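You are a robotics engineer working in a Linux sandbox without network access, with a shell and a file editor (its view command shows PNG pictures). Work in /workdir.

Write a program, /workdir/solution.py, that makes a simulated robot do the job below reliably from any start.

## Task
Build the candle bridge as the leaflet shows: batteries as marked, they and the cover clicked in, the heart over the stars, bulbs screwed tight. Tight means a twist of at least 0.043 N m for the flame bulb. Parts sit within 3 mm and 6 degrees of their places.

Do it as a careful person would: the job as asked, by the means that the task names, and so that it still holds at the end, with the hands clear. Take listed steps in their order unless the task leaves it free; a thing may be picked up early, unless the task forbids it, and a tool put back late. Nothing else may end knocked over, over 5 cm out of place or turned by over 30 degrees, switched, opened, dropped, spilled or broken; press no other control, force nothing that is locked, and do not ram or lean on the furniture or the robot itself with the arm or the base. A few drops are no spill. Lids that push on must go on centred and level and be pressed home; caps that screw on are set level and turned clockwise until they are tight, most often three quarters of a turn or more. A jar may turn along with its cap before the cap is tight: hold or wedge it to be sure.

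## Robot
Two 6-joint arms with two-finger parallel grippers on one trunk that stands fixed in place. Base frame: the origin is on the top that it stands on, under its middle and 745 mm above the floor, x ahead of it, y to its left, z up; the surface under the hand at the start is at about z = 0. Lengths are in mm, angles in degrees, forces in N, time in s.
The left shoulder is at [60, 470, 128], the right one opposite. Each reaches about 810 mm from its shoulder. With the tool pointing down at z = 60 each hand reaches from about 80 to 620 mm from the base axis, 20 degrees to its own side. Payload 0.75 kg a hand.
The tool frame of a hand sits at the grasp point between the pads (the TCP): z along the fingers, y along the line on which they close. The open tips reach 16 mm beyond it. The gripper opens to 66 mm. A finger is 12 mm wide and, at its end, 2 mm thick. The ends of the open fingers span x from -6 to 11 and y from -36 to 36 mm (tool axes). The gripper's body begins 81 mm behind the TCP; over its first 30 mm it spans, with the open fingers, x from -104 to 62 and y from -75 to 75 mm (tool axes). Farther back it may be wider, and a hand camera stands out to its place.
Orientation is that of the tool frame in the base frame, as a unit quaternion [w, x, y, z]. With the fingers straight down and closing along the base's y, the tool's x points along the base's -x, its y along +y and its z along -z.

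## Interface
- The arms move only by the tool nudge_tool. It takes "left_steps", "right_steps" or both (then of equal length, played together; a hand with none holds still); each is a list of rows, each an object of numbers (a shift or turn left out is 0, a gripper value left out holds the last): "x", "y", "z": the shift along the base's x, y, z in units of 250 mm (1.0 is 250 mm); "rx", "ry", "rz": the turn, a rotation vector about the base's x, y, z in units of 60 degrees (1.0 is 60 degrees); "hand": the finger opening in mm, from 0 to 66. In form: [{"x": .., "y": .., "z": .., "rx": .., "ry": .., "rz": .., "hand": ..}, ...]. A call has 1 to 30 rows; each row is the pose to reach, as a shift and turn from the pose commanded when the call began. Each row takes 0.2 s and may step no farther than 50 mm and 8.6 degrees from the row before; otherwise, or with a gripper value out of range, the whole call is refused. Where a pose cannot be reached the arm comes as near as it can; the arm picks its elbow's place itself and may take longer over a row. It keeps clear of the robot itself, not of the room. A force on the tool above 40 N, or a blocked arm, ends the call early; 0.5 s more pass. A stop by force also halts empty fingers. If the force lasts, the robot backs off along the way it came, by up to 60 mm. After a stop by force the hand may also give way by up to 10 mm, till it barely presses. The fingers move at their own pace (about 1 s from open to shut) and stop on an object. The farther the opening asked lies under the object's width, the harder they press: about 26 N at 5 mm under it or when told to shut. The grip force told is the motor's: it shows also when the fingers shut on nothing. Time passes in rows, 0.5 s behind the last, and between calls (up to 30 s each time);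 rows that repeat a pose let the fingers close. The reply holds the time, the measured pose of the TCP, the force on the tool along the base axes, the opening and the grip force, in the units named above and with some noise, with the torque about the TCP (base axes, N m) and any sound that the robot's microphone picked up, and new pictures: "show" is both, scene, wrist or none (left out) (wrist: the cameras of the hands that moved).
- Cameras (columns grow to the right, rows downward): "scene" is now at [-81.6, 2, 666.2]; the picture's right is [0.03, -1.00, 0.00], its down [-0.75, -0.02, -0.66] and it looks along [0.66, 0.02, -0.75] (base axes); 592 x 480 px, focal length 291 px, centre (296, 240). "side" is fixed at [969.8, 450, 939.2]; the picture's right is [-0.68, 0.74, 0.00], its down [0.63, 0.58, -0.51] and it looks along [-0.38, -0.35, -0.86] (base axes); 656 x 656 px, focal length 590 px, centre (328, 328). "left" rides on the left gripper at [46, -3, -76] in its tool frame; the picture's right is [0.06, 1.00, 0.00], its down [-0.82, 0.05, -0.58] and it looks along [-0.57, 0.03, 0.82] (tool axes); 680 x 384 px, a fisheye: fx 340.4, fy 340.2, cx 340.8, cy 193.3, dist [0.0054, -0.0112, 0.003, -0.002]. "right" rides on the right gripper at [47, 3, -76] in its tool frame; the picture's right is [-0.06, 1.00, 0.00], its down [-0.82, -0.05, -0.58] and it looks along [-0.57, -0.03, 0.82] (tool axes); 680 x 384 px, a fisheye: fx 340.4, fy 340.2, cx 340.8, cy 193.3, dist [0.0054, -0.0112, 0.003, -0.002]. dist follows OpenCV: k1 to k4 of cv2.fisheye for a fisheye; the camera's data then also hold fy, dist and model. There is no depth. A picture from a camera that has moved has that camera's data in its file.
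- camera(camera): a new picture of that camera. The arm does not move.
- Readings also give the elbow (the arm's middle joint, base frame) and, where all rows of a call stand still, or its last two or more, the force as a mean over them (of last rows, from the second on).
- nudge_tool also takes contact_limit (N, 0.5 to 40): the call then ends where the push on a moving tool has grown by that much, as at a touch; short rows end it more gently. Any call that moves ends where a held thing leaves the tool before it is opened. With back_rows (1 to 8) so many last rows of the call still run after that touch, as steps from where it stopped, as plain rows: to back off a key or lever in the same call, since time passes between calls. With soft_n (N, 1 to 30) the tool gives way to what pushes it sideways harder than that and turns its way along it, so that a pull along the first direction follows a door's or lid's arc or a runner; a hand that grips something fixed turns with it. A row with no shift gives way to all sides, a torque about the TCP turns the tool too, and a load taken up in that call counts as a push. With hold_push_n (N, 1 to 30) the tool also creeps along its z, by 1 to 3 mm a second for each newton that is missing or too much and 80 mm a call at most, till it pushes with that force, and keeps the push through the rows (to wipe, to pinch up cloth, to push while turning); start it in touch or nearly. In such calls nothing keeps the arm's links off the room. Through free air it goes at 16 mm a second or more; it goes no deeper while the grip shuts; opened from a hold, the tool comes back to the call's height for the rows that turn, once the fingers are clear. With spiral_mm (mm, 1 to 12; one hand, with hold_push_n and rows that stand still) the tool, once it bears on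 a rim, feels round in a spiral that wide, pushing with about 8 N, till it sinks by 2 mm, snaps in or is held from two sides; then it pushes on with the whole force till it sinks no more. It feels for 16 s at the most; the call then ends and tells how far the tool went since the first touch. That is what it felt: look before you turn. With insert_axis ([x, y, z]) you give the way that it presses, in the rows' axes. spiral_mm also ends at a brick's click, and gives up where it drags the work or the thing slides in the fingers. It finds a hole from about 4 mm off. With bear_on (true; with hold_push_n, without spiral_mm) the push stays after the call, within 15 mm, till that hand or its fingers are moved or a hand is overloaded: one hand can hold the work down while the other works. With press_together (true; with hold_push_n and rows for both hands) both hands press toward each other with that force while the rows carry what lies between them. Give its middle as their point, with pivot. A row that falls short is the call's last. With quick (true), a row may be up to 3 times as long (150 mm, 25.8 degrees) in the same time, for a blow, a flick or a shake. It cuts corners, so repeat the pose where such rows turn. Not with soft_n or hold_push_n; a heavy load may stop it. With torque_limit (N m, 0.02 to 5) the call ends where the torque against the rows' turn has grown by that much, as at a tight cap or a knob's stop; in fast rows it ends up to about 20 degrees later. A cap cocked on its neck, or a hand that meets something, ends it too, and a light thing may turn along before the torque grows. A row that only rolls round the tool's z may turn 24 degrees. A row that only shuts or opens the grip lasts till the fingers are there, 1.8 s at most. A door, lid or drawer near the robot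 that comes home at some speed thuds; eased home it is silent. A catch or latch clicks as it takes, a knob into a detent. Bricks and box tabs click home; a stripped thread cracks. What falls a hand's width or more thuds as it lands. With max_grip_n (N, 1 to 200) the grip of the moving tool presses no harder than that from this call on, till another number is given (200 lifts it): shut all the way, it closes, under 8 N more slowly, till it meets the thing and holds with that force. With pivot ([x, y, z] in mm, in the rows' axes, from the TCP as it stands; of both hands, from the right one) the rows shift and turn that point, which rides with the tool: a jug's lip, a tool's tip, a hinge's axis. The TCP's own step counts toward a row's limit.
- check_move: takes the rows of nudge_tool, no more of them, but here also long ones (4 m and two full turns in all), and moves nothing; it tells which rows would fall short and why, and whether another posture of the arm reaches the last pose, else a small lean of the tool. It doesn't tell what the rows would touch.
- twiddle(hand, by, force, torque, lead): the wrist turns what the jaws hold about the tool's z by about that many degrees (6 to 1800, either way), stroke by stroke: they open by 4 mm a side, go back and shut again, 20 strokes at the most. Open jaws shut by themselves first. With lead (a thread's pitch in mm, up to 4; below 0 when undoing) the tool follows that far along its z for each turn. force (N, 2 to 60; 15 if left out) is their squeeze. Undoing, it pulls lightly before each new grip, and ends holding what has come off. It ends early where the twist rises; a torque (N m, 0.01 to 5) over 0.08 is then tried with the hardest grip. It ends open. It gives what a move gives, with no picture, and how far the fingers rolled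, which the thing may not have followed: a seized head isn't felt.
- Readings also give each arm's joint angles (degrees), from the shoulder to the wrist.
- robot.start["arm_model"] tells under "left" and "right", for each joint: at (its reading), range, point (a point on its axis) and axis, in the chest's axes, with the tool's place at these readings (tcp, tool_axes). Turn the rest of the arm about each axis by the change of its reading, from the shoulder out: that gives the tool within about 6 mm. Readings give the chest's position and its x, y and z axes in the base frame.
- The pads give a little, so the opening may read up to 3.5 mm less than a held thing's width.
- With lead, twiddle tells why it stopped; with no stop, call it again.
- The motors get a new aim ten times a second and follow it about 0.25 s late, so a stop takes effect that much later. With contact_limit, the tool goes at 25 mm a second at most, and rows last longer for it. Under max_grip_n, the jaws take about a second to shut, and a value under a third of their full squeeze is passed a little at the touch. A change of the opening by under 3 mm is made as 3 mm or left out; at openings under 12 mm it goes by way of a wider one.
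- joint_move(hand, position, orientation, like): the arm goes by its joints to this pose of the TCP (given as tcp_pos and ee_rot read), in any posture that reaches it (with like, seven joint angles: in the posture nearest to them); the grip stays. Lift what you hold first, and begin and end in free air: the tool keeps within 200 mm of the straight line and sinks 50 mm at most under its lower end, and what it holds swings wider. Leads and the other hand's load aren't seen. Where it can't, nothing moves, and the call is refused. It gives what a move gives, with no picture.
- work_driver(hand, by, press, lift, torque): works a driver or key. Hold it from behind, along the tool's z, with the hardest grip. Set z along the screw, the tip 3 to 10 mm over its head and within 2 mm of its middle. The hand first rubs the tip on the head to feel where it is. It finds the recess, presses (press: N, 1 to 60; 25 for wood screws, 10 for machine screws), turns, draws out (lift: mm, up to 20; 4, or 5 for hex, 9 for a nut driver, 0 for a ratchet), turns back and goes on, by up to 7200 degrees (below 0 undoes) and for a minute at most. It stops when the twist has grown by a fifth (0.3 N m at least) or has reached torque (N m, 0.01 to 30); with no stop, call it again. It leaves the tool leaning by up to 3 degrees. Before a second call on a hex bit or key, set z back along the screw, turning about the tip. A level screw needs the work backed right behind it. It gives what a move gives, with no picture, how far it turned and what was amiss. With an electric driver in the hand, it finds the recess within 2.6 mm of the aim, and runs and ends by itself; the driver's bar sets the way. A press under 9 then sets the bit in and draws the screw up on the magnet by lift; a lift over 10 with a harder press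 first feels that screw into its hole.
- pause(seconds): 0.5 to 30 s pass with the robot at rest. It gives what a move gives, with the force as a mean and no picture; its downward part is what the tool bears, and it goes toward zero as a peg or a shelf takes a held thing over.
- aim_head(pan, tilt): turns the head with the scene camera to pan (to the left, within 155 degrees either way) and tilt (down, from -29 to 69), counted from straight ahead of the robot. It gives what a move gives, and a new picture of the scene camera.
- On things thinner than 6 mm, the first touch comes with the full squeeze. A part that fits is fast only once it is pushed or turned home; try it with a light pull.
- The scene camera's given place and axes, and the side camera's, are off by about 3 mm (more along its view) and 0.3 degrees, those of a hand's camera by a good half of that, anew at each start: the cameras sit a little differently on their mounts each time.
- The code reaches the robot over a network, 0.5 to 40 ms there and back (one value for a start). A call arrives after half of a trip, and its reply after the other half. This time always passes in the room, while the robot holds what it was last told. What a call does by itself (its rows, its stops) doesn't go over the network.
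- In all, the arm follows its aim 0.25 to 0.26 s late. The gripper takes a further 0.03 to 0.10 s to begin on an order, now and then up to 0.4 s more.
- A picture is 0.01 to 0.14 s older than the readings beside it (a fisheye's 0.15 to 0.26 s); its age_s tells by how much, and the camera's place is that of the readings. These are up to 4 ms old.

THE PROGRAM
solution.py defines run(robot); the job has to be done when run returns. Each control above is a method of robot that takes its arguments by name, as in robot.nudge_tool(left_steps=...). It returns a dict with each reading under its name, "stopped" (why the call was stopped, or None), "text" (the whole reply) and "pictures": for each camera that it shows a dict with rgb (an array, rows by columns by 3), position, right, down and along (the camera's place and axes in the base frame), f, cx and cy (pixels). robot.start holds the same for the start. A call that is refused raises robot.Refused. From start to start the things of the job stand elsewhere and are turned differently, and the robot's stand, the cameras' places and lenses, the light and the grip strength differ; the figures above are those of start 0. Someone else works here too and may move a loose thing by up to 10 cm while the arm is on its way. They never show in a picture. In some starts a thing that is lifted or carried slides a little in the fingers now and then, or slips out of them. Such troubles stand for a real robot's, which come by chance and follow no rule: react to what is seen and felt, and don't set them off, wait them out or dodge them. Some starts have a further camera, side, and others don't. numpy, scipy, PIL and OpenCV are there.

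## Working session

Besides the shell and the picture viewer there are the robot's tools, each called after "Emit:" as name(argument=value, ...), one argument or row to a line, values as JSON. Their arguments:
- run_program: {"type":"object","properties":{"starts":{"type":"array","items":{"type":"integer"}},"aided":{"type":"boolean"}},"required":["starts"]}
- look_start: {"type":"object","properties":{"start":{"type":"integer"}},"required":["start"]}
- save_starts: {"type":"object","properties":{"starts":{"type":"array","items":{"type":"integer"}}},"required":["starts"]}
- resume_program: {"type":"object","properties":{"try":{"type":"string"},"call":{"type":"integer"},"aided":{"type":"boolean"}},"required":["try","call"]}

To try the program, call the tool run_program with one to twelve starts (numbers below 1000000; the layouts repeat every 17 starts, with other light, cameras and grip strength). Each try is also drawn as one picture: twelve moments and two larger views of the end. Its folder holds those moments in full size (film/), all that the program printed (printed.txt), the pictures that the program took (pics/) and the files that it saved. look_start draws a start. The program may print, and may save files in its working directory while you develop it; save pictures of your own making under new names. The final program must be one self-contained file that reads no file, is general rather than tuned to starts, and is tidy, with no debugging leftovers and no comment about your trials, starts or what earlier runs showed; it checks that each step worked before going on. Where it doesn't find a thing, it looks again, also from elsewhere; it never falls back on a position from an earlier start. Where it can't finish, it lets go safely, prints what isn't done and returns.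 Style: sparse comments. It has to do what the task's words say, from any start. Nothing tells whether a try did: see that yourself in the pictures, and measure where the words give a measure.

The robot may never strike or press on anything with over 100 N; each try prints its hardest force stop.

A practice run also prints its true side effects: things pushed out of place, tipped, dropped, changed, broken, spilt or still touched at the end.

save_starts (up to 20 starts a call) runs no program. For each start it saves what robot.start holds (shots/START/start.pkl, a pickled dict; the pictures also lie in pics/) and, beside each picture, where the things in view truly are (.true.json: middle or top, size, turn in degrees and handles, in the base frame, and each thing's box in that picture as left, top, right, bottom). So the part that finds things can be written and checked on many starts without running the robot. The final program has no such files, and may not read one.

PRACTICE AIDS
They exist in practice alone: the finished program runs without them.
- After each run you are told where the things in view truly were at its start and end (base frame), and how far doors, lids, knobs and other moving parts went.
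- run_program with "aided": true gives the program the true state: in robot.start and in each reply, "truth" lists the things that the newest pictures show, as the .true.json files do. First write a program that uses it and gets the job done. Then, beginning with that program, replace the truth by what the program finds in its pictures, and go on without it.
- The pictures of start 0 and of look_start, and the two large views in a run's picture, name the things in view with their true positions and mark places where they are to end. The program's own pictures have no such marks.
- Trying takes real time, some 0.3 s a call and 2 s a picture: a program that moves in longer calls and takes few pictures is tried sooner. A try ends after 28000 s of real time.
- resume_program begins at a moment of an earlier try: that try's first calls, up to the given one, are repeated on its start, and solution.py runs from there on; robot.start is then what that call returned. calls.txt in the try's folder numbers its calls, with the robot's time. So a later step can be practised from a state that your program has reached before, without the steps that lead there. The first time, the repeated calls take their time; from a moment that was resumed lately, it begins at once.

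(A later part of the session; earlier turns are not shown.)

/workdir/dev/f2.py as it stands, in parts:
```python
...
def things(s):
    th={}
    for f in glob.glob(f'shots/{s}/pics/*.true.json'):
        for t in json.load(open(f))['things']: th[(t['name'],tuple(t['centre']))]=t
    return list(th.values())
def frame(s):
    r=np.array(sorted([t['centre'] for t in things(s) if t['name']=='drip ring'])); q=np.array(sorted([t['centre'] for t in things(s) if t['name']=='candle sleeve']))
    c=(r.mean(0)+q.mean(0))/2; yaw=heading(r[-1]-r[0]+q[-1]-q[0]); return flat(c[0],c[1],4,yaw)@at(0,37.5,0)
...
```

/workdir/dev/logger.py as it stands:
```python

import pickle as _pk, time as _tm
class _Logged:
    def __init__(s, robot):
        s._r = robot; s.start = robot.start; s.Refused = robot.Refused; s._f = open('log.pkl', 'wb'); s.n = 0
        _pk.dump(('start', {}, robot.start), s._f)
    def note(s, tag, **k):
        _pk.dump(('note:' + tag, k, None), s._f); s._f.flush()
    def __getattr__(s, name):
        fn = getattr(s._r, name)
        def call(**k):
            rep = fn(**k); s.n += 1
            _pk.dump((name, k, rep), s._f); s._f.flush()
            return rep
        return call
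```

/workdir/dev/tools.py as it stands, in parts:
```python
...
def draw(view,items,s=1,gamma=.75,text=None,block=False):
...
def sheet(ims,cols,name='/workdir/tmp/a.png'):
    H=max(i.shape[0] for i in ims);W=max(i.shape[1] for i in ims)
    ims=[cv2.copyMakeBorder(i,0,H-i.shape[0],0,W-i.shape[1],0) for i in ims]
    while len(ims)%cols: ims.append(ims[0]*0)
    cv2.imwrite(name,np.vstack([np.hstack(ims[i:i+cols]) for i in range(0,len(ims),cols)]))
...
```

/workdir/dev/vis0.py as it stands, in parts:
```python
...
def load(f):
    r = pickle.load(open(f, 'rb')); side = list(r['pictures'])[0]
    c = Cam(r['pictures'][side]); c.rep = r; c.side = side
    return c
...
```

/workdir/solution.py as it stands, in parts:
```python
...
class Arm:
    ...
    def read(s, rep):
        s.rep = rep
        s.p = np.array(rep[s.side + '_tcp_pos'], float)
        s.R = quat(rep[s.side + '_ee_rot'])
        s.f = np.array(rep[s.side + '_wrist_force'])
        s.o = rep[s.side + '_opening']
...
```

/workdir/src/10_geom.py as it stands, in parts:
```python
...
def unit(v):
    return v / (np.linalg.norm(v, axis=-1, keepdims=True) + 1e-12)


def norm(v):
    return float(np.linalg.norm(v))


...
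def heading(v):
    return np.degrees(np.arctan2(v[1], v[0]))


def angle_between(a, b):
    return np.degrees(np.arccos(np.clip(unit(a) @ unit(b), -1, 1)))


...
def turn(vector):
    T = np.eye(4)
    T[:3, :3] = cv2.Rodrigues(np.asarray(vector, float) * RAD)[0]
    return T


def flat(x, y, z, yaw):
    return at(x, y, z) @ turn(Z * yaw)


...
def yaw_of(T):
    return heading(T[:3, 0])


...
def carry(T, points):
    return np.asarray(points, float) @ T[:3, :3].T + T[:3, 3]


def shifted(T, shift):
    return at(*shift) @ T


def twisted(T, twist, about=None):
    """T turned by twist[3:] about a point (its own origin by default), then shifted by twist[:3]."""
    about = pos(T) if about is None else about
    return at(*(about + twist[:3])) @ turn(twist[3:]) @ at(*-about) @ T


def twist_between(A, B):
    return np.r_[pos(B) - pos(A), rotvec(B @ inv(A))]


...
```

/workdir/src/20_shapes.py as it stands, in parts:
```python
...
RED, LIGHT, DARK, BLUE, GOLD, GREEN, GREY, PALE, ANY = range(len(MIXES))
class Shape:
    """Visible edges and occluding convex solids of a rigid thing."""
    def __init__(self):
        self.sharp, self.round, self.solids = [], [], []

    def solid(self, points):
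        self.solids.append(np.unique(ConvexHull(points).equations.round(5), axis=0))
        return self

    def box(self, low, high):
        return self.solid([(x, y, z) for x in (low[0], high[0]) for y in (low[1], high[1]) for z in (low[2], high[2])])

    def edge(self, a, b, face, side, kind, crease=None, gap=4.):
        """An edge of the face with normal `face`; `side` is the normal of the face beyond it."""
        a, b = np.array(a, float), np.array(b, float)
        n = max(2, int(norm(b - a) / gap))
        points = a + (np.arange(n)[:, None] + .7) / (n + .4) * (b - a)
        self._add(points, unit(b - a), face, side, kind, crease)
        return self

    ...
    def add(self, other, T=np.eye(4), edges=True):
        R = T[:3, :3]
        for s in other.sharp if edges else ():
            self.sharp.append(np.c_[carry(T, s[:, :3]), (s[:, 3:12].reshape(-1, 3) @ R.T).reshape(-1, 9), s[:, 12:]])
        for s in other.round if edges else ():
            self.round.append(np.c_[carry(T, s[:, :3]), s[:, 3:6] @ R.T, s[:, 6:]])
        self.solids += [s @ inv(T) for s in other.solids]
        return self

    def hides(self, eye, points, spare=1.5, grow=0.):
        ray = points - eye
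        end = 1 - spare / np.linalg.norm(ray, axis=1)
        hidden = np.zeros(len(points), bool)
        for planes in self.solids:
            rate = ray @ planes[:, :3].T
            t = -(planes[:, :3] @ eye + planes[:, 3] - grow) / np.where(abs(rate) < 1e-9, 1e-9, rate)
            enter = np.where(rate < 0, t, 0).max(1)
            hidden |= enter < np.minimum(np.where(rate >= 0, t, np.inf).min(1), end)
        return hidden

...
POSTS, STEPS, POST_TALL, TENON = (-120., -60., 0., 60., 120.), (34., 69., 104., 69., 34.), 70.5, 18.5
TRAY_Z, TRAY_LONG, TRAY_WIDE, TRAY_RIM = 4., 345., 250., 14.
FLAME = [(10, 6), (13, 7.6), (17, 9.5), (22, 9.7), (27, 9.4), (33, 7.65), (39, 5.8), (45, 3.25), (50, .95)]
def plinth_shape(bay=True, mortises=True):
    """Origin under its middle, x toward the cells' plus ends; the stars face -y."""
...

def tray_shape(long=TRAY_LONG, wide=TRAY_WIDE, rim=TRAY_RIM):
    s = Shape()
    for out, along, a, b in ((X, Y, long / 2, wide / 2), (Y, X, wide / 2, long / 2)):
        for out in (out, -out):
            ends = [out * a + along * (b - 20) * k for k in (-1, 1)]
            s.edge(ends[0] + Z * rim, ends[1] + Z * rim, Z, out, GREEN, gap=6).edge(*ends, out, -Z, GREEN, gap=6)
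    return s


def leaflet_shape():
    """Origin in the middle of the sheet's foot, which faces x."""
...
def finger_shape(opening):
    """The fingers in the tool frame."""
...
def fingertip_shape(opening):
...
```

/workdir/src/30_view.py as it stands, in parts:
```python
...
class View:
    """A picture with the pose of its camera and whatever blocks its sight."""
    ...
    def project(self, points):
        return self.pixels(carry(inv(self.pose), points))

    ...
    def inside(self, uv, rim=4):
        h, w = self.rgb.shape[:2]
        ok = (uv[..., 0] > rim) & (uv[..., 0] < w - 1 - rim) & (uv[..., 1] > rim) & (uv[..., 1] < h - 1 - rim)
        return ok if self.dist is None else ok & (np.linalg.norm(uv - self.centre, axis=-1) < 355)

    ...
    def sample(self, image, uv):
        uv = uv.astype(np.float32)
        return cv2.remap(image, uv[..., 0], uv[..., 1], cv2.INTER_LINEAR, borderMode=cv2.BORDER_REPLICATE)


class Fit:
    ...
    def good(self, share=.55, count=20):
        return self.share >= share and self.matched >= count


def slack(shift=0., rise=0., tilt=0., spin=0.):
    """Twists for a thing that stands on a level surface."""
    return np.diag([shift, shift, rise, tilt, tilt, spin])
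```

View /workdir/tmp/a.png

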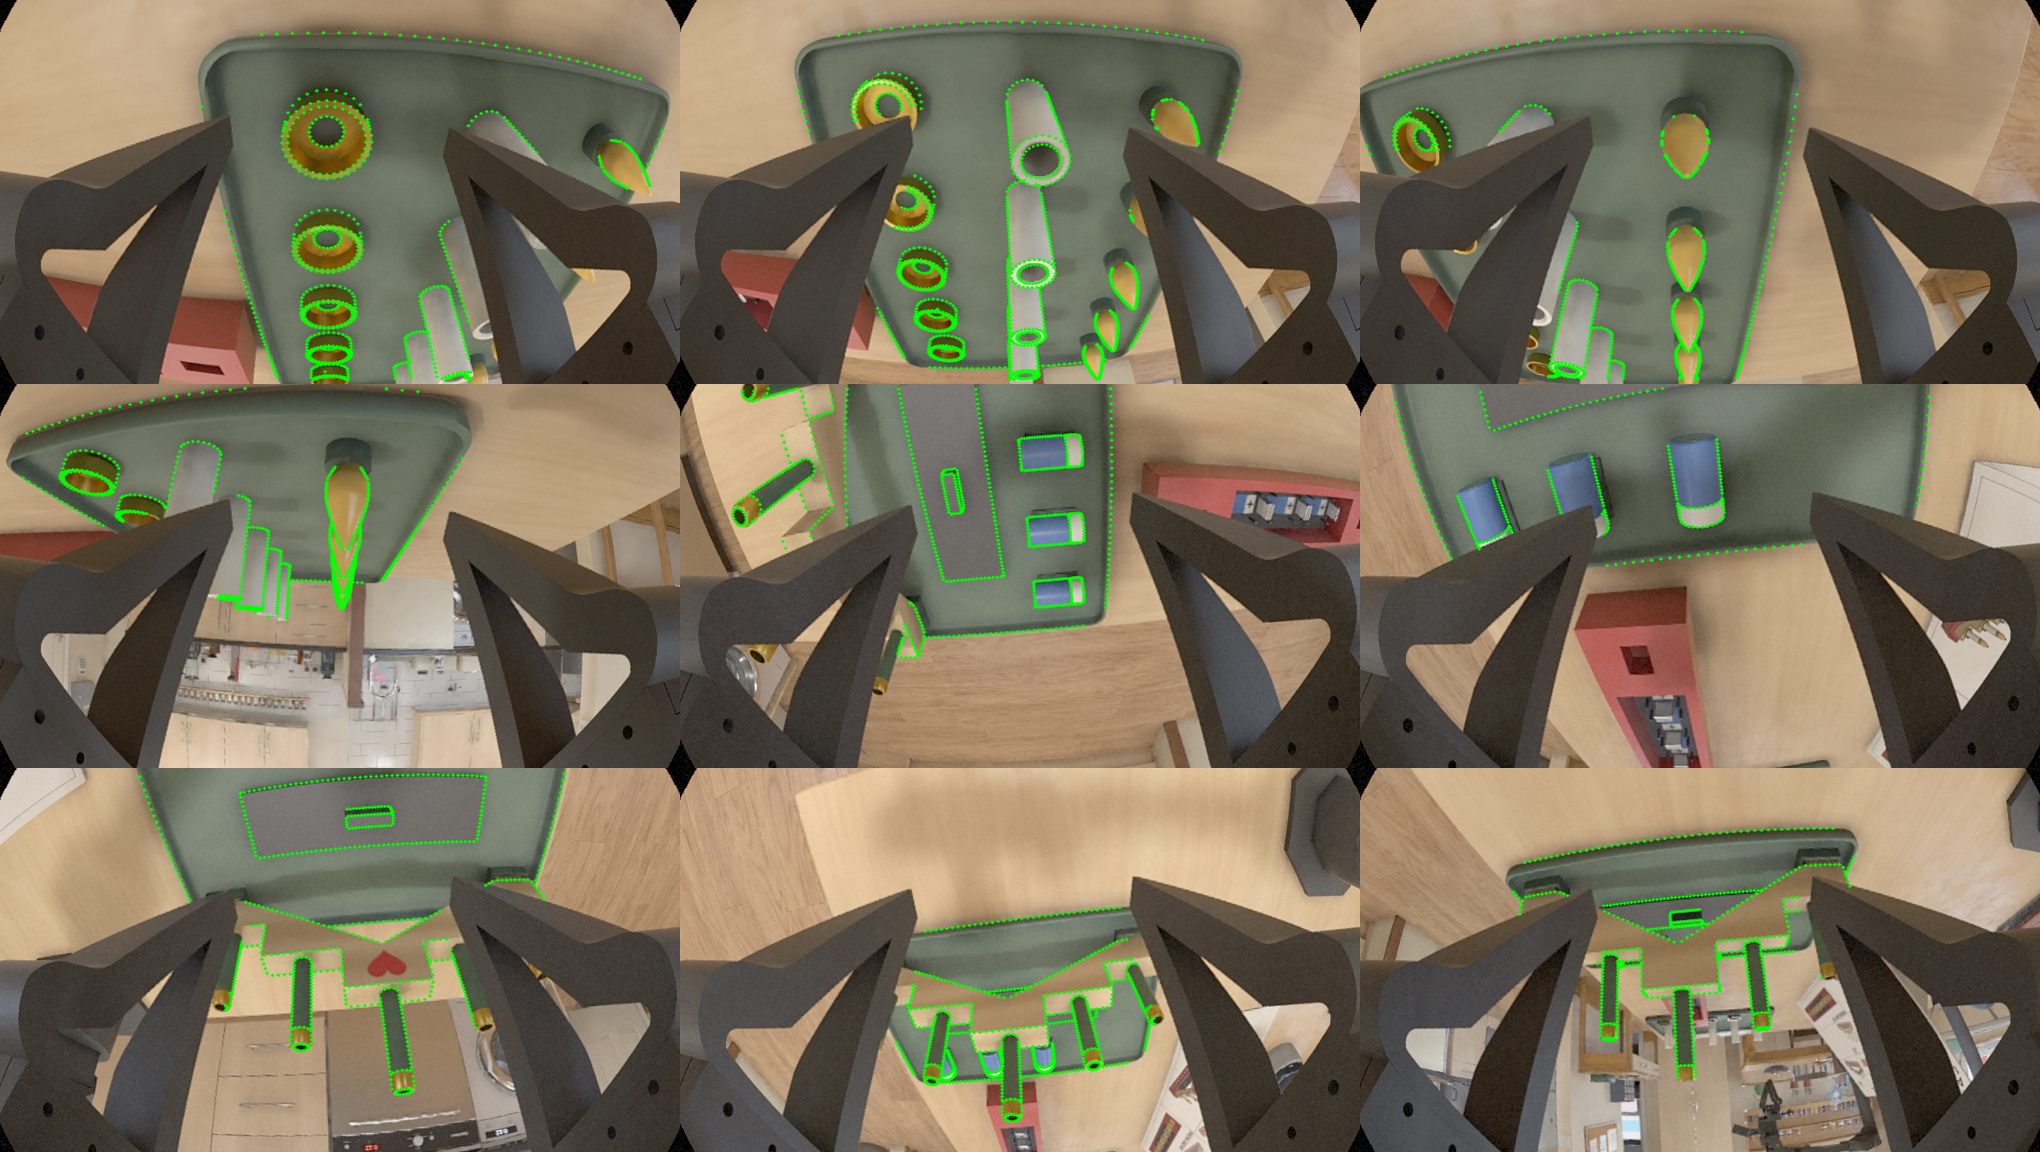

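```bash
cd /workdir; python3 - <<'E'
s=open('src/20_shapes.py').read()
s=s.replace("4., 345., 250., 14.","4., 340., 250., 14.")
s=s.replace('''            s.edge(ends[0] + Z * rim, ends[1] + Z * rim, Z, out, GREEN, gap=6).edge(*ends, out, -Z, GREEN, gap=6)
    return s
''','''            s.edge(ends[0] + Z * TRAY_RIM, ends[1] + Z * TRAY_RIM, Z, out, GREEN, gap=6)
            s.edge(ends[0] - 5 * out, ends[1] - 5 * out, unit(out - .4 * Z), -Z, GREEN, gap=6)
            s.solid([end - out * k + Z * z for end in ends for k in (1, 6) for z in (0, TRAY_RIM)])
    return s
''').replace('''def tray_shape(long=TRAY_LONG, wide=TRAY_WIDE, rim=TRAY_RIM):
    s = Shape()
    for out, along, a, b in ((X, Y, long / 2, wide / 2), (Y, X, wide / 2, long / 2)):
        for out in (out, -out):''','''def tray_shape():
    s = Shape()
    for axis, along, a, b in ((X, Y, TRAY_LONG / 2, TRAY_WIDE / 2), (Y, X, TRAY_WIDE / 2, TRAY_LONG / 2)):
        for out in (axis, -axis):''')
s=s.replace('''        self.sharp, self.round, self.solids = [], [], []
''','''        self.sharp, self.round, self.solids, self.corners = [], [], [], []
''').replace('''axis=0))
        return self

    def box''','''axis=0))
        self.corners.append(np.array(points, float))
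        return self

    def box''').replace('''        self.solids += [s @ inv(T) for s in other.solids]
''','''        self.solids += [s @ inv(T) for s in other.solids]
        self.corners += [carry(T, c) for c in other.corners]
''').replace('''    def hides(self''','''    def gap(self, points):
        """How far each point lies outside the solids."""
        return np.min([(points @ planes[:, :3].T + planes[:, 3]).max(-1) for planes in self.solids], axis=0)

    def hides(self''')
open('src/20_shapes.py','w').write(s)
E
cat > src/40_arm.py <<'E'
# ---------------------------------------------------------------- arms

UPPER, FORE, HAND, BEND, STRETCH = 305.94, 300., 199.7, 11.31, 600.
JOINT_LOW, JOINT_HIGH = np.array([-120, -70, -40, -170, 8, -171]), np.array([120, 68, 150, 170, 123, 171])
MOUNTS = {'left': at(46.6, -2.65, -76.1) @ turn([-28.06, -26.42, 83.62]),
          'right': at(46.9, 2.45, -76.3) @ turn([-26.9, -28.45, 90.22])}
WANDER = np.array([1.2, 1.2, 1.2, .3, .3, .3])
OPEN = 66.


class Trouble(Exception):
    """A step went wrong in a way that calls for a fresh look."""


def links(q):
    """Frames at the elbow, the wrist and the grasp point, from the shoulder."""
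    elbow = turn(Z * q[0]) @ turn(Y * (q[1] + BEND)) @ at(z=UPPER)
    wrist = elbow @ turn(Y * (q[2] - BEND)) @ at(z=FORE)
    return elbow, wrist, wrist @ turn(Z * q[3]) @ turn(Y * q[4]) @ turn(Z * q[5]) @ at(z=HAND)


def joints(T):
    w = carry(T, -Z * HAND)
    d = np.clip(norm(w), 100, UPPER + FORE - .01)
    shoulder = angle_between(w, Z) - np.arccos((d * d + UPPER ** 2 - FORE ** 2) / (2 * d * UPPER)) / RAD - BEND
    elbow = 180 - np.arccos((UPPER ** 2 + FORE ** 2 - d * d) / (2 * UPPER * FORE)) / RAD + BEND
    M = (turn(Z * heading(w)) @ turn(Y * (shoulder + elbow))).T @ T
    return np.array([heading(w), shoulder, elbow, heading(M[:3, 2]), angle_between(M[:3, 2], Z),
                     heading((-M[2, 0], M[2, 1]))])


def lag(q, way):
    """How far each joint's command must lead it, against weight and friction, when it moves that way."""
    out = UPPER * np.sin((q[1] + BEND) * RAD) + .5 * FORE * np.sin((q[1] + q[2]) * RAD)
    up, down = np.array([.15, -.35, .1, .15, .15, .2]), -np.array([.15, .9 + .003 * out, .85, .15, .15, .2])
    return (up + down) / 2 + way * (up - down) / 2


def line(A, B, step=30.):
    """Poses from A to B, easing in and out."""
    w = twist_between(A, B)
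    n = int(np.ceil(1.5 * max(norm(w[:3]) / step, norm(w[3:]) / min(6., step / 2), 1)))
    return [twisted(A, w * s * s * (3 - 2 * s)) for s in np.arange(1, n + 1) / n]


def hand_points(opening):
    """Points on the hull of the gripper, in the tool frame."""
    fingers = np.vstack(finger_shape(opening).corners)
    between = (fingers.reshape(-1, 2, 4, 3) * np.array([.6, .4])[:, None, None]).sum(1).reshape(-1, 3)
    rail = [(x, y, z) for x in (-45, -10, 26, 62) for y in range(-75, 76, 25) for z in (-81, -111)]
    block = [(x, y, z) for x in (-104, -85, -65) for y in (-36, -12, 12, 36) for z in (-81, -111, -150)]
    return np.vstack([fingers, between, rail, block])


class Arm:
    """One arm. Poses given to it and taken from it are true ones: it learns its own errors from its camera."""

    def __init__(self, robot, side):
        self.robot, self.side = robot, side
        start = robot.start
        self.base = at(*np.add(start['arm_model'][side]['point'][1], start['chest position']))
        # Joint offsets, the camera's place on its mount, and a twist for what these leave unexplained nearby.
        self.errors = np.zeros(18)
        self.covariance = np.diag(np.r_[1.5, 1.2, 1.5, 3, 2.5, 2.5, 1.6, 1.6, 1.6, .15, .15, .15, WANDER] ** 2)
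        self.q, self.way, self.load = None, np.zeros(6), np.zeros(6)
        self.held, self.grip = None, None
        self.mounted = False
        self.take(start)
        self.resync()

    # ---- state

    def take(self, reply):
        w, x, y, z = reply[self.side + '_ee_rot']
        T = at(*reply[self.side + '_tcp_pos'])
        T[:3, :3] = Rotation.from_quat([x, y, z, w]).as_matrix()
        self.note(T)
        self.reply, self.opening = reply, reply[self.side + '_opening']

    def note(self, reading):
        q = joints(inv(self.base) @ reading)
        if self.q is not None:
            w = twist_between(links(self.q)[2], links(q)[2])
            keep = np.r_[np.ones(12), np.full(6, np.exp(-(norm(w[:3]) + 2 * norm(w[3:])) / 400))]
            self.errors *= keep
            self.covariance *= np.outer(keep, keep)
            self.covariance[12:, 12:] += np.diag(WANDER ** 2 * (1.01 - keep[12:] ** 2))
        self.q = q

    def resync(self):
        """Infers the pose last commanded from where the joints came to rest."""
        self.load = np.zeros(6)
        self.command = self.base @ links(self.q + lag(self.q, self.way))[2]

    def _tool(self, errors):
        return twisted(self.base @ links(self.q + errors[:6])[2], errors[12:])

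    def _camera(self, errors):
        return self._tool(errors) @ twisted(MOUNTS[self.side], errors[6:12])

    @property
    def pose(self):
        return self._tool(self.errors)

    @property
    def mount(self):
        return twisted(MOUNTS[self.side], self.errors[6:12])

    def joints_for(self, T):
        return joints(inv(self.base) @ twisted(T, -self.errors[12:])) - self.errors[:6]

    def stretch(self, T):
        """The distance from shoulder to wrist, as the motors would read it, or in truth if that is more."""
        true = norm(carry(T, -Z * HAND) - pos(self.base))
        return max(true, norm(pos(links(self.joints_for(T))[1])))

    def reaches(self, T, spare=0.):
        q = self.joints_for(T)
        return self.stretch(T) <= STRETCH - spare and bool(np.all((q > JOINT_LOW) & (q < JOINT_HIGH)))

    def within(self, T, spare=6.):
        """T, drawn toward the shoulder as far as its height requires."""
        for _ in range(6):
            over = self.stretch(T) - STRETCH + spare
            if over > 0:
                T = shifted(T, unit((pos(self.base) - carry(T, -Z * HAND)) * (1, 1, 0)) * (over + .5))
        return T

    def hull(self, T, opening=None, load=True):
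        """Centres and radii of balls that stand for the arm, the gripper and what it holds."""
        elbow, wrist, _ = (self.base @ frame for frame in links(joints(inv(self.base) @ T)))
        bend = carry(elbow @ turn(-Y * BEND), -X * 60)
        chain = [pos(self.base), bend, pos(elbow), pos(wrist), carry(T, -Z * 135)]
        arm = np.vstack([np.linspace(a, b, n)[1:] for a, b, n in zip(chain, chain[1:], (7, 3, 8, 3))])
        hand = hand_points(self.opening if opening is None else opening)
        if self.held and load:
            hand = np.vstack([hand, carry(self.grip, np.vstack(self.held.shape.corners))])
        return np.vstack([arm, carry(T, hand)]), np.r_[np.full(len(arm), 38.), np.zeros(len(hand))]

    # ---- seeing

    def look(self):
        picture = self.robot.camera(camera=self.side)['pictures'][self.side]
        view = View(picture)
        view.arm, view.pose = self, self._camera(self.errors)
        view.blocker = Shape().add(finger_shape(self.opening), inv(self.mount))
        view.slopes_of_camera = np.array([twist_between(view.pose, self._camera(self.errors + d * 1e-3)) * 1e3
                                          for d in np.eye(18)]).T
        J = view.slopes_of_camera
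        view.doubt = np.linalg.cholesky(J @ self.covariance @ J.T + np.diag([.2, .2, .2, .06, .06, .06]) ** 2)
        return view

    def learn(self, fit):
        """Takes in what a fit has shown about the camera's pose."""
        view = fit.view
        after = np.linalg.inv(np.eye(len(fit.z)) + fit.information)[:6, :6]
        gain = self.covariance @ view.slopes_of_camera.T @ np.linalg.inv(view.doubt.T)
        self.errors = self.errors + gain @ fit.z[:6]
        self.covariance = self.covariance - gain @ (np.eye(6) - after) @ gain.T
        view.pose, view.doubt = self._camera(self.errors), np.zeros((6, 0))
        return view.pose @ inv(fit.camera) @ fit.pose

    def find_fingertips(self):
        """Measures where the camera sits on the hand, from the open fingers in its picture."""
        view = self.look()
        view.pose, view.blocker = self.mount, Shape()
        view.doubt = np.linalg.cholesky(self.covariance[6:12, 6:12])
        fit = Fit(view, fingertip_shape(self.opening), np.eye(4), np.zeros((6, 0)))
        if fit.good(.75):
            view.slopes_of_camera = np.eye(18)[6:12]
            self.learn(fit)
            self.mounted = True

    # ---- moving

    def _rows(self, commands, hand):
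        rows, last = [], self.command
        for command in commands:
            w = twist_between(last, command)
            n = int(np.ceil(max(norm(w[:3]) / 48, norm(w[3:]) / 8.3, 1e-6)))
            rows += [twisted(last, w * (k + 1) / n) for k in range(n)]
            last = command
        for i in range(0, len(rows), 20 if len(rows) > 30 else 30):
            part = rows[i:i + (20 if len(rows) > 30 else 30)]
            steps = [dict(zip(('x', 'y', 'z', 'rx', 'ry', 'rz'),
                              map(float, twist_between(self.command, row) / (250, 250, 250, 60, 60, 60))))
                     for row in part]
            yield part[-1], [dict(step, hand=float(hand)) for step in steps] if hand is not None else steps

    def send(self, commands, hand=None, **options):
        """Plays raw commands; tells whether they ran to their end."""
        for end, steps in self._rows(commands, hand):
            self.take(self.robot.nudge_tool(**{self.side + '_steps': steps}, **options))
            if self.reply['stopped']:
                self.way = np.zeros(6)
                self.resync()
                return False
            self.command = end
        return True

    def play(self, path, hand=None, hold=2, **options):
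        """Follows joint readings, leading each joint by its lag."""
        commands, last = [], self.q
        for q in path:
            moves = abs(q - last) > .02
            self.way, last = np.where(moves, np.sign(q - last), self.way), np.where(moves, q, last)
            commands.append(self.base @ links(q + lag(q, self.way) + self.load)[2])
        return self.send(commands + commands[-1:] * hold, hand, **options)

    def glide(self, *goals, step=30., hand=None, hold=2, **options):
        """Straight lines through the goals, with no correction: for moves that may end in touch."""
        poses = [self.pose]
        for goal in goals:
            poses += line(poses[-1], goal, step)
        return self.play([self.joints_for(T) for T in poses[1:]], hand, hold, **options)

    def go(self, *goals, step=30., hand=None):
        """The same through free air."""
        if not self.glide(*goals, step=step, hand=hand):
            raise Trouble(f'the {self.side} arm was stopped on its way')
        self.resync()

    def settle(self, T, tolerance=.4, then=-Z, tries=4):
        """Homes in on T through free air, with the joints' play taken up for a move toward `then`."""
        goal = self.joints_for(T)
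        ahead = self.joints_for(shifted(T, then * 10)) - goal
        way = np.where(abs(ahead) > .15, np.sign(ahead), np.where(self.way == 0, 1, self.way))
        for _ in range(tries):
            miss = twist_between(self.pose, T)
            if norm(miss[:3]) < tolerance and norm(miss[3:]) < .6 * tolerance and np.all(way == self.way):
                break
            back = ((goal - self.q) * way < -.02) | (way != self.way)
            start = np.where(back, goal - way * .3, self.q)
            commands = [start + lag(start, np.where(back, -way, way))] * (2 if back.any() else 0)
            commands += [q + lag(q, way) for q in (start + (goal - start) * s for s in (0, .5, .85, 1, 1, 1))]
            self.way = way
            if not self.send([self.base @ links(q)[2] for q in commands]):
                raise Trouble(f'the {self.side} arm was stopped on its way')
            self.resync()

    def slacken(self):
        """Lets the arm rest where it is, with no push."""
        self.way, self.load = np.zeros(6), np.zeros(6)
        self.play([self.q])

    def fingers(self, opening, **options):
        self.send([self.command] * 3, opening, **options)
E
cat > dev/build.sh <<'E'
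#!/bin/bash
# build.sh            -> final solution;  build.sh exp.py -> library + logger + experiment
cd /workdir
out=solution.py; : > $out
for f in src/*.py; do cat $f >> $out; printf '\n\n' >> $out; done
if [ -n "$1" ]; then cat dev/logger.py dev/devlib.py $1 >> $out; else python3 - <<'P'
s=open('/workdir/solution.py').read().rstrip('\n')+'\n'; open('/workdir/solution.py','w').write(s)
P
fi
python3 -m py_compile $out && echo built
E
chmod +x dev/build.sh; touch dev/devlib.py; python3 - <<'E'
import pickle
st=pickle.load(open('/workdir/shots/0/start.pkl','rb')); print(st['arm_model']['left']['point'],st['arm_model']['right']['point'],st['arm_model']['right']['range'],st['arm_model']['right']['at'])
E
cat > dev/s1.py <<'E'
from f2 import *
# colour statistics in the head pictures
def samp(v,p): 
    uv=v.project(np.array(p,float)[None]); return v.sample(v.log,uv[None])[0,0]
for s in range(17):
    st=pickle.load(open(f'shots/{s}/start.pkl','rb')); v=View(st['pictures']['scene']); F=frame(s)
    pl=[t for t in things(s) if t['name']=='candle plinth'][0]; P=flat(*pl['centre'][:2],0,pl['yaw'])
    co=[t for t in things(s) if t['name']=='battery cover'][0]; C=flat(*co['centre'][:2],0,co['yaw']+180)
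    out=[]
    for p in ((340,200,0),carry(F,(-150,-40,0)),carry(P,(160,0,42)),carry(P,(130,38,21)),carry(C,(-70,0,11)),carry(C,(-24,75,28)),carry(F,(-128,0,40)),carry(F,(-128,75,24)),(100,0,1)):
        c=samp(v,p); out.append('%.1f %5.2f %5.2f'%(c.mean(),c[0]-c[1],c[1]-c[2]))
    if s==0: print('     table          | tray          | plinth top    | plinth side   | cover         | cell          | sleeve        | bulb          | plate')
    print('%2d'%s,' | '.join(out))
E
python3 dev/s1.py
```

```text
[[60.0, 470.0, -48.0], [60.0, 470.0, 0.0], [60.0, 470.0, 0.0], [82.2, 453.2, 304.6], [236.1, 336.7, 357.1], [313.1, 278.4, 383.3], [311.9, 279.4, 278.6]] [[60.0, -470.0, -48.0], [60.0, -470.0, 0.0], [60.0, -470.0, 0.0], [163.7, -261.5, 198.4], [248.0, -92.1, 262.9], [290.1, -7.3, 295.2], [289.2, -8.9, 190.5]] [[-175.0, 175.0], [-104.0, 70.0], [0.0, 0.0], [2.0, 178.0], [-175.0, 175.0], [-105.0, 126.0], [-175.0, 175.0]] [63.55, 38.34, 0.0, 32.83, 0.06, 109.82, 63.34]
     table          | tray          | plinth top    | plinth side   | cover         | cell          | sleeve        | bulb          | plate
 0 5.1  0.24  0.35 | 4.4 -0.10  0.21 | 4.7  0.72  0.08 | 4.0  0.88  0.29 | 4.4  0.07  0.06 | 4.9 -0.12 -0.23 | 4.9  0.11  0.20 | 4.5  0.37  0.89 | 4.9  0.09  0.15
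 1 4.7  0.27  0.36 | 4.2 -0.12  0.20 | 4.5  0.71  0.09 | 3.8  0.85  0.34 | 4.2  0.05  0.07 | 4.7 -0.11 -0.23 | 4.9  0.08  0.16 | 4.6  0.31  0.77 | 5.0  0.06  0.12
 2 4.9  0.26  0.36 | 4.3 -0.07  0.21 | 4.6  0.66  0.12 | 3.8  0.91  0.33 | 4.2  0.09  0.09 | 4.8 -0.06 -0.18 | 5.0  0.10  0.15 | 4.6  0.33  0.80 | 5.0  0.10  0.15
 3 4.9  0.24  0.36 | 4.2 -0.11  0.23 | 4.6  0.66  0.14 | 3.8  0.93  0.28 | 4.2  0.07  0.08 | 4.8 -0.13 -0.24 | 4.9  0.06  0.13 | 4.5  0.28  0.70 | 4.8  0.08  0.15
 4 5.1  0.27  0.37 | 4.4 -0.08  0.21 | 4.7  0.72  0.15 | 3.9  0.93  0.38 | 4.4  0.09  0.08 | 4.9 -0.10 -0.24 | 5.0  0.13  0.20 | 4.8  0.28  0.67 | 5.0  0.12  0.17
 5 5.0  0.20  0.33 | 4.4 -0.14  0.20 | 4.7  0.61  0.14 | 3.9  0.87  0.27 | 4.3  0.04  0.06 | 4.8 -0.16 -0.20 | 5.0  0.05  0.15 | 4.7  0.30  0.86 | 4.9  0.06  0.15
 6 5.0  0.24  0.36 | 4.3 -0.11  0.21 | 4.7  0.67  0.08 | 3.8  0.89  0.30 | 4.3  0.07  0.08 | 4.9 -0.05 -0.15 | 5.0  0.11  0.20 | 4.6  0.33  0.82 | 5.1  0.08  0.12
 7 5.0  0.28  0.45 | 4.4 -0.07  0.30 | 4.7  0.61  0.26 | 3.9  0.93  0.36 | 4.3  0.09  0.17 | 4.8 -0.08 -0.12 | 5.1  0.09  0.21 | 4.7  0.36  0.90 | 4.9  0.12  0.22
 8 4.9  0.23  0.37 | 4.3 -0.13  0.22 | 4.6  0.67  0.10 | 3.8  0.88  0.28 | 4.3  0.04  0.07 | 4.9 -0.11 -0.20 | 4.9  0.07  0.19 | 4.5  0.30  0.80 | 4.7  0.06  0.15
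 9 5.0  0.23  0.37 | 4.4 -0.11  0.21 | 4.8  0.62  0.10 | 4.0  0.90  0.27 | 4.4  0.07  0.08 | 4.8 -0.12 -0.20 | 5.1  0.09  0.19 | 4.7  0.31  0.81 | 4.6  0.10  0.15
10 5.0  0.21  0.33 | 4.4 -0.13  0.19 | 4.7  0.65  0.08 | 3.9  0.79  0.26 | 4.3  0.04  0.06 | 4.8 -0.17 -0.27 | 5.0  0.06  0.16 | 4.7  0.30  0.78 | 4.9  0.05  0.14
11 4.9  0.24  0.34 | 4.3 -0.11  0.20 | 4.6  0.62  0.10 | 3.8  0.91  0.27 | 4.2  0.07  0.05 | 4.8 -0.13 -0.24 | 5.0  0.09  0.15 | 4.5  0.35  0.88 | 5.0  0.08  0.11
12 5.0  0.25  0.41 | 4.3 -0.10  0.27 | 4.7  0.70  0.16 | 3.9  0.89  0.35 | 4.3  0.09  0.13 | 4.8 -0.12 -0.14 | 5.0  0.10  0.21 | 4.7  0.34  0.93 | 4.8  0.11  0.19
13 5.0  0.23  0.35 | 4.4 -0.12  0.22 | 4.7  0.66  0.09 | 3.9  0.86  0.29 | 4.3  0.06  0.07 | 4.9 -0.10 -0.21 | 5.0  0.08  0.17 | 4.8  0.30  0.76 | 4.9  0.08  0.14
14 4.7  0.27  0.37 | 4.2 -0.10  0.24 | 4.5  0.76  0.13 | 3.8  0.88  0.30 | 4.2  0.09  0.08 | 4.9 -0.04 -0.15 | 4.9  0.10  0.20 | 4.5  0.33  0.86 | 5.0  0.09  0.13
15 5.0  0.25  0.37 | 4.4 -0.10  0.22 | 4.7  0.67  0.11 | 3.9  0.91  0.28 | 4.4  0.09  0.07 | 4.9 -0.12 -0.23 | 5.1  0.09  0.16 | 4.7  0.31  0.81 | 5.0  0.09  0.15
16 4.9  0.25  0.37 | 4.3 -0.10  0.21 | 4.6  0.72  0.12 | 4.0  0.84  0.29 | 4.3  0.06  0.08 | 4.9 -0.13 -0.23 | 4.9  0.09  0.17 | 4.6  0.33  0.83 | 4.8  0.07  0.13
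```

```bash
cd /workdir; sed -i 's/np.array(\[-120, -70, -40, -170, 8, -171\]), np.array(\[120, 68, 150, 170, 123, 171\])/np.array([-120, -70, 14, -170, 8, -171]), np.array([120, 68, 160, 170, 123, 171])/' src/40_arm.py
cat > src/35_find.py <<'E'
# ---------------------------------------------------------------- finding things by colour

def coloured(log, name):
    """Which pixels (log R, G, B) have a thing's colour."""
    warm, yellow, light = log[..., 0] - log[..., 1], log[..., 1] - log[..., 2], log.mean(-1)
    return {'red': (warm > .48) & (yellow < .62 * warm),
            'green': (warm < .01) & (yellow > .08) & (yellow < .5),
            'blue': (warm < .04) & (yellow < -.04),
            'gold': (yellow > .6) & (warm < .8 * yellow),
            'grey': (abs(warm - .07) < .08) & (abs(yellow - .08) < .11) & (light > 3.7) & (light < 4.7),
            'pale': (abs(warm - .07) < .09) & (yellow < .28) & (yellow > .03),
            'white': (abs(warm - .07) < .09) & (yellow < .28) & (yellow > .03) & (light > 4.6)}[name]


def scan(view, colour, level, long, wide, yaws, xs=(230, 720), ys=(-620, 620), cell=4.):
    """The pose at which a level rectangle best covers a colour, and how well it does."""
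    x, y = np.meshgrid(np.arange(*xs, cell), np.arange(*ys, cell))
    uv = view.project(np.stack([x, y, 0 * x + level], -1))
    mask = (coloured(view.sample(view.log, uv), colour) & view.inside(uv)).astype(np.float32)
    r = int(np.hypot(long, wide) / 2 / cell) + 6
    grid = np.stack(np.meshgrid(*[np.arange(-r, r + 1) * cell] * 2), -1)
    best = -np.inf, None
    for yaw in yaws:
        out = (abs(grid @ turn(Z * yaw)[:2, :2]) - (long / 2, wide / 2)).max(-1)
        kernel = ((out < 0) - .7 * ((out >= 0) & (out < 20))) / (out < 0).sum()
        score = cv2.filter2D(mask, -1, kernel.astype(np.float32), borderType=cv2.BORDER_CONSTANT)
        i = np.unravel_index(score.argmax(), score.shape)
        if score[i] > best[0]:
            best = score[i], flat(x[i], y[i], 0, yaw)
    return best[1], best[0]
E
cat > dev/s2.py <<'E'
from f2 import *
ims=[]
for s in range(17):
    st=pickle.load(open(f'shots/{s}/start.pkl','rb')); v=View(st['pictures']['scene']); F=frame(s)
    pl=[t for t in things(s) if t['name']=='candle plinth'][0]; P=flat(*pl['centre'][:2],0,pl['yaw'])
    co=[t for t in things(s) if t['name']=='battery cover'][0]; C=flat(*co['centre'][:2],0,co['yaw']+180)@at(0,10,0)
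    t=time.time(); fits=[]; out=[]
    for shape,args,kw,off,true in ((plinth_shape(),('red',30,336,90,range(0,180,4)),{},at(),P),(tray_shape(),('green',8,340,250,range(-44,46,3)),dict(ys=(100,700)),at(),F),(tray_shape(),('green',8,340,250,range(-44,46,3)),dict(ys=(-700,0)),at(),C),(leaflet_shape(),('pale',0,188,420,range(-20,21,2)),dict(xs=(0,330),ys=(-420,420)),at(94,0,0),None)):
        T,sc=scan(v,*args,**kw); f=Fit(v,shape,T@off,slack(10,1.5,0,3)); fits.append(f)
        out.append('%.2f %3d/%3d '%(sc,f.matched,f.seen)+str((twist_between(true,f.pose)[[0,1,5]] if true is not None else np.r_[pos(f.pose)[:2],yaw_of(f.pose)]).round(1)))
    print(s,' | '.join(out),round(time.time()-t,1)); ims.append(draw(v,fits,2,.8)[200:900,100:1100])
sheet([ims[i] for i in (0,1,11,14)],2)
E
python3 dev/s2.py
```

```text
0 0.59 308/423 [-0.1 -0.2  0.4] | 0.67  73/ 85 [-4.1 -2.3  0.1] | 0.49  13/ 85 [ 1.9 23.5 -2.1] | 0.96  92/ 94 [269.9 -53.   -1.5] 0.7
1 0.74 357/426 [5.2 3.2 0.3] | 0.65  79/ 85 [2.9 2.8 0.3] | 0.64  52/ 85 [5.6 5.1 0.5] | 0.93  93/ 94 [280.2  46.9   0.1] 0.6
2 0.74 358/423 [ 1.9 -1.  -0.5] | 0.55  78/ 85 [ 0.6 -1.8 -0.2] | 0.58  51/ 85 [-0.8 -1.6  0.1] | 0.93  90/ 92 [271.8 -12.5  -0.4] 0.6
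3 0.73 355/423 [ 3.3 -1.3 -0.2] | 0.65  76/ 85 [-1.1 -5.6 -0.1] | 0.64  52/ 85 [ 0.1 -2.1 -0.5] | 0.94  90/110 [263.5   1.3  -1.3] 0.7
4 0.46 260/423 [ 7.8 -1.6  0.6] | 0.64  79/ 85 [ 7.3 -2.7  0.3] | 0.45  19/ 85 [-24.5  17.   -2.9] | 0.82  89/ 91 [270.5  -1.9  -3.1] 0.7
5 0.70 355/426 [-1.9 -1.3  0.2] | 0.71  78/ 85 [-5.8 -4.2 -0.1] | 0.44  19/ 85 [-7.9 31.4 -6.8] | 0.94  88/ 96 [262.1  10.4  -2.8] 0.7
6 0.72 349/423 [0.7 1.6 0.1] | 0.62  78/ 85 [0.2 4.  0.1] | 0.61  48/ 85 [-0.8 10.4  0.4] | 0.94  79/ 92 [266.2  95.8   4.6] 0.6
7 0.50 266/409 [-0.1 -4.2 -0.1] | 0.54  75/ 85 [-3.  -5.3 -0.1] | 0.42  16/ 85 [-25.2  -3.6  -0.1] | 0.88  89/ 92 [266.3  80.5  -2.1] 0.6
8 0.71 393/426 [2.2 1.6 0. ] | 0.72  80/ 85 [ 5.2  5.5 -0. ] | 0.66  73/135 [  9.1  23.7 -10.7] | 0.95  82/103 [253.  -39.    2.1] 0.6
9 0.51 263/423 [-1.4  3.4  0.5] | 0.62  75/ 85 [-3.7  1.7 -0.1] | 0.38  24/ 85 [-13.3   0.6   5.1] | 0.95  86/ 95 [252.8 139.6   0.3] 0.6
10 0.68 326/429 [2.3 3.1 0.2] | 0.68  78/ 85 [-0.   2.6  0.4] | 0.40  17/ 85 [ 3.2  4.3 -1.6] | 0.92  95/128 [258.1  22.   -1.1] 0.6
11 0.73 362/423 [-0.3 -1.1 -0.1] | 0.64  81/ 85 [-4.7 -4.4  0.2] | 0.63  52/ 85 [-2.2 -0.2 -0. ] | 0.96  83/ 94 [261.7 152.6   1.6] 0.6
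12 0.75 394/426 [ 0.   0.1 -0.6] | 0.67  79/ 85 [-4.7 -4.2 -0.2] | 0.61  43/ 85 [-7.7 16.3 -0. ] | 0.92  91/ 92 [267.5  99.7   1.1] 0.7
13 0.65 303/421 [ 2.  -0.4  0.5] | 0.63  80/ 85 [-1.2  0.3  0.4] | 0.49  13/ 85 [-18.2  -3.    0.6] | 0.93  92/ 92 [258.5  37.6   0.5] 0.6
14 0.65 311/412 [-0.8 -0.4  0.3] | 0.63  79/ 85 [-6.2 -3.7  0.2] | 0.42  11/ 85 [-10.8  -1.5   5. ] | 0.84  93/ 94 [283.   17.5  -1.3] 0.6
15 0.73 353/426 [ 0.3 -1.9 -0.2] | 0.63  79/ 85 [-1.3 -2.5 -0.6] | 0.61  44/ 85 [-6.2  7.8 -0.3] | 0.95  90/ 92 [272.1  82.    0. ] 0.6
16 0.71 350/412 [ 1.   1.1 -0. ] | 0.64  76/ 85 [ 2.2  3.8 -0.1] | 0.63  51/ 85 [ 0.3 -0.1  0.2] | 0.92  71/ 90 [257.9 -37.2   2.2] 0.6
```

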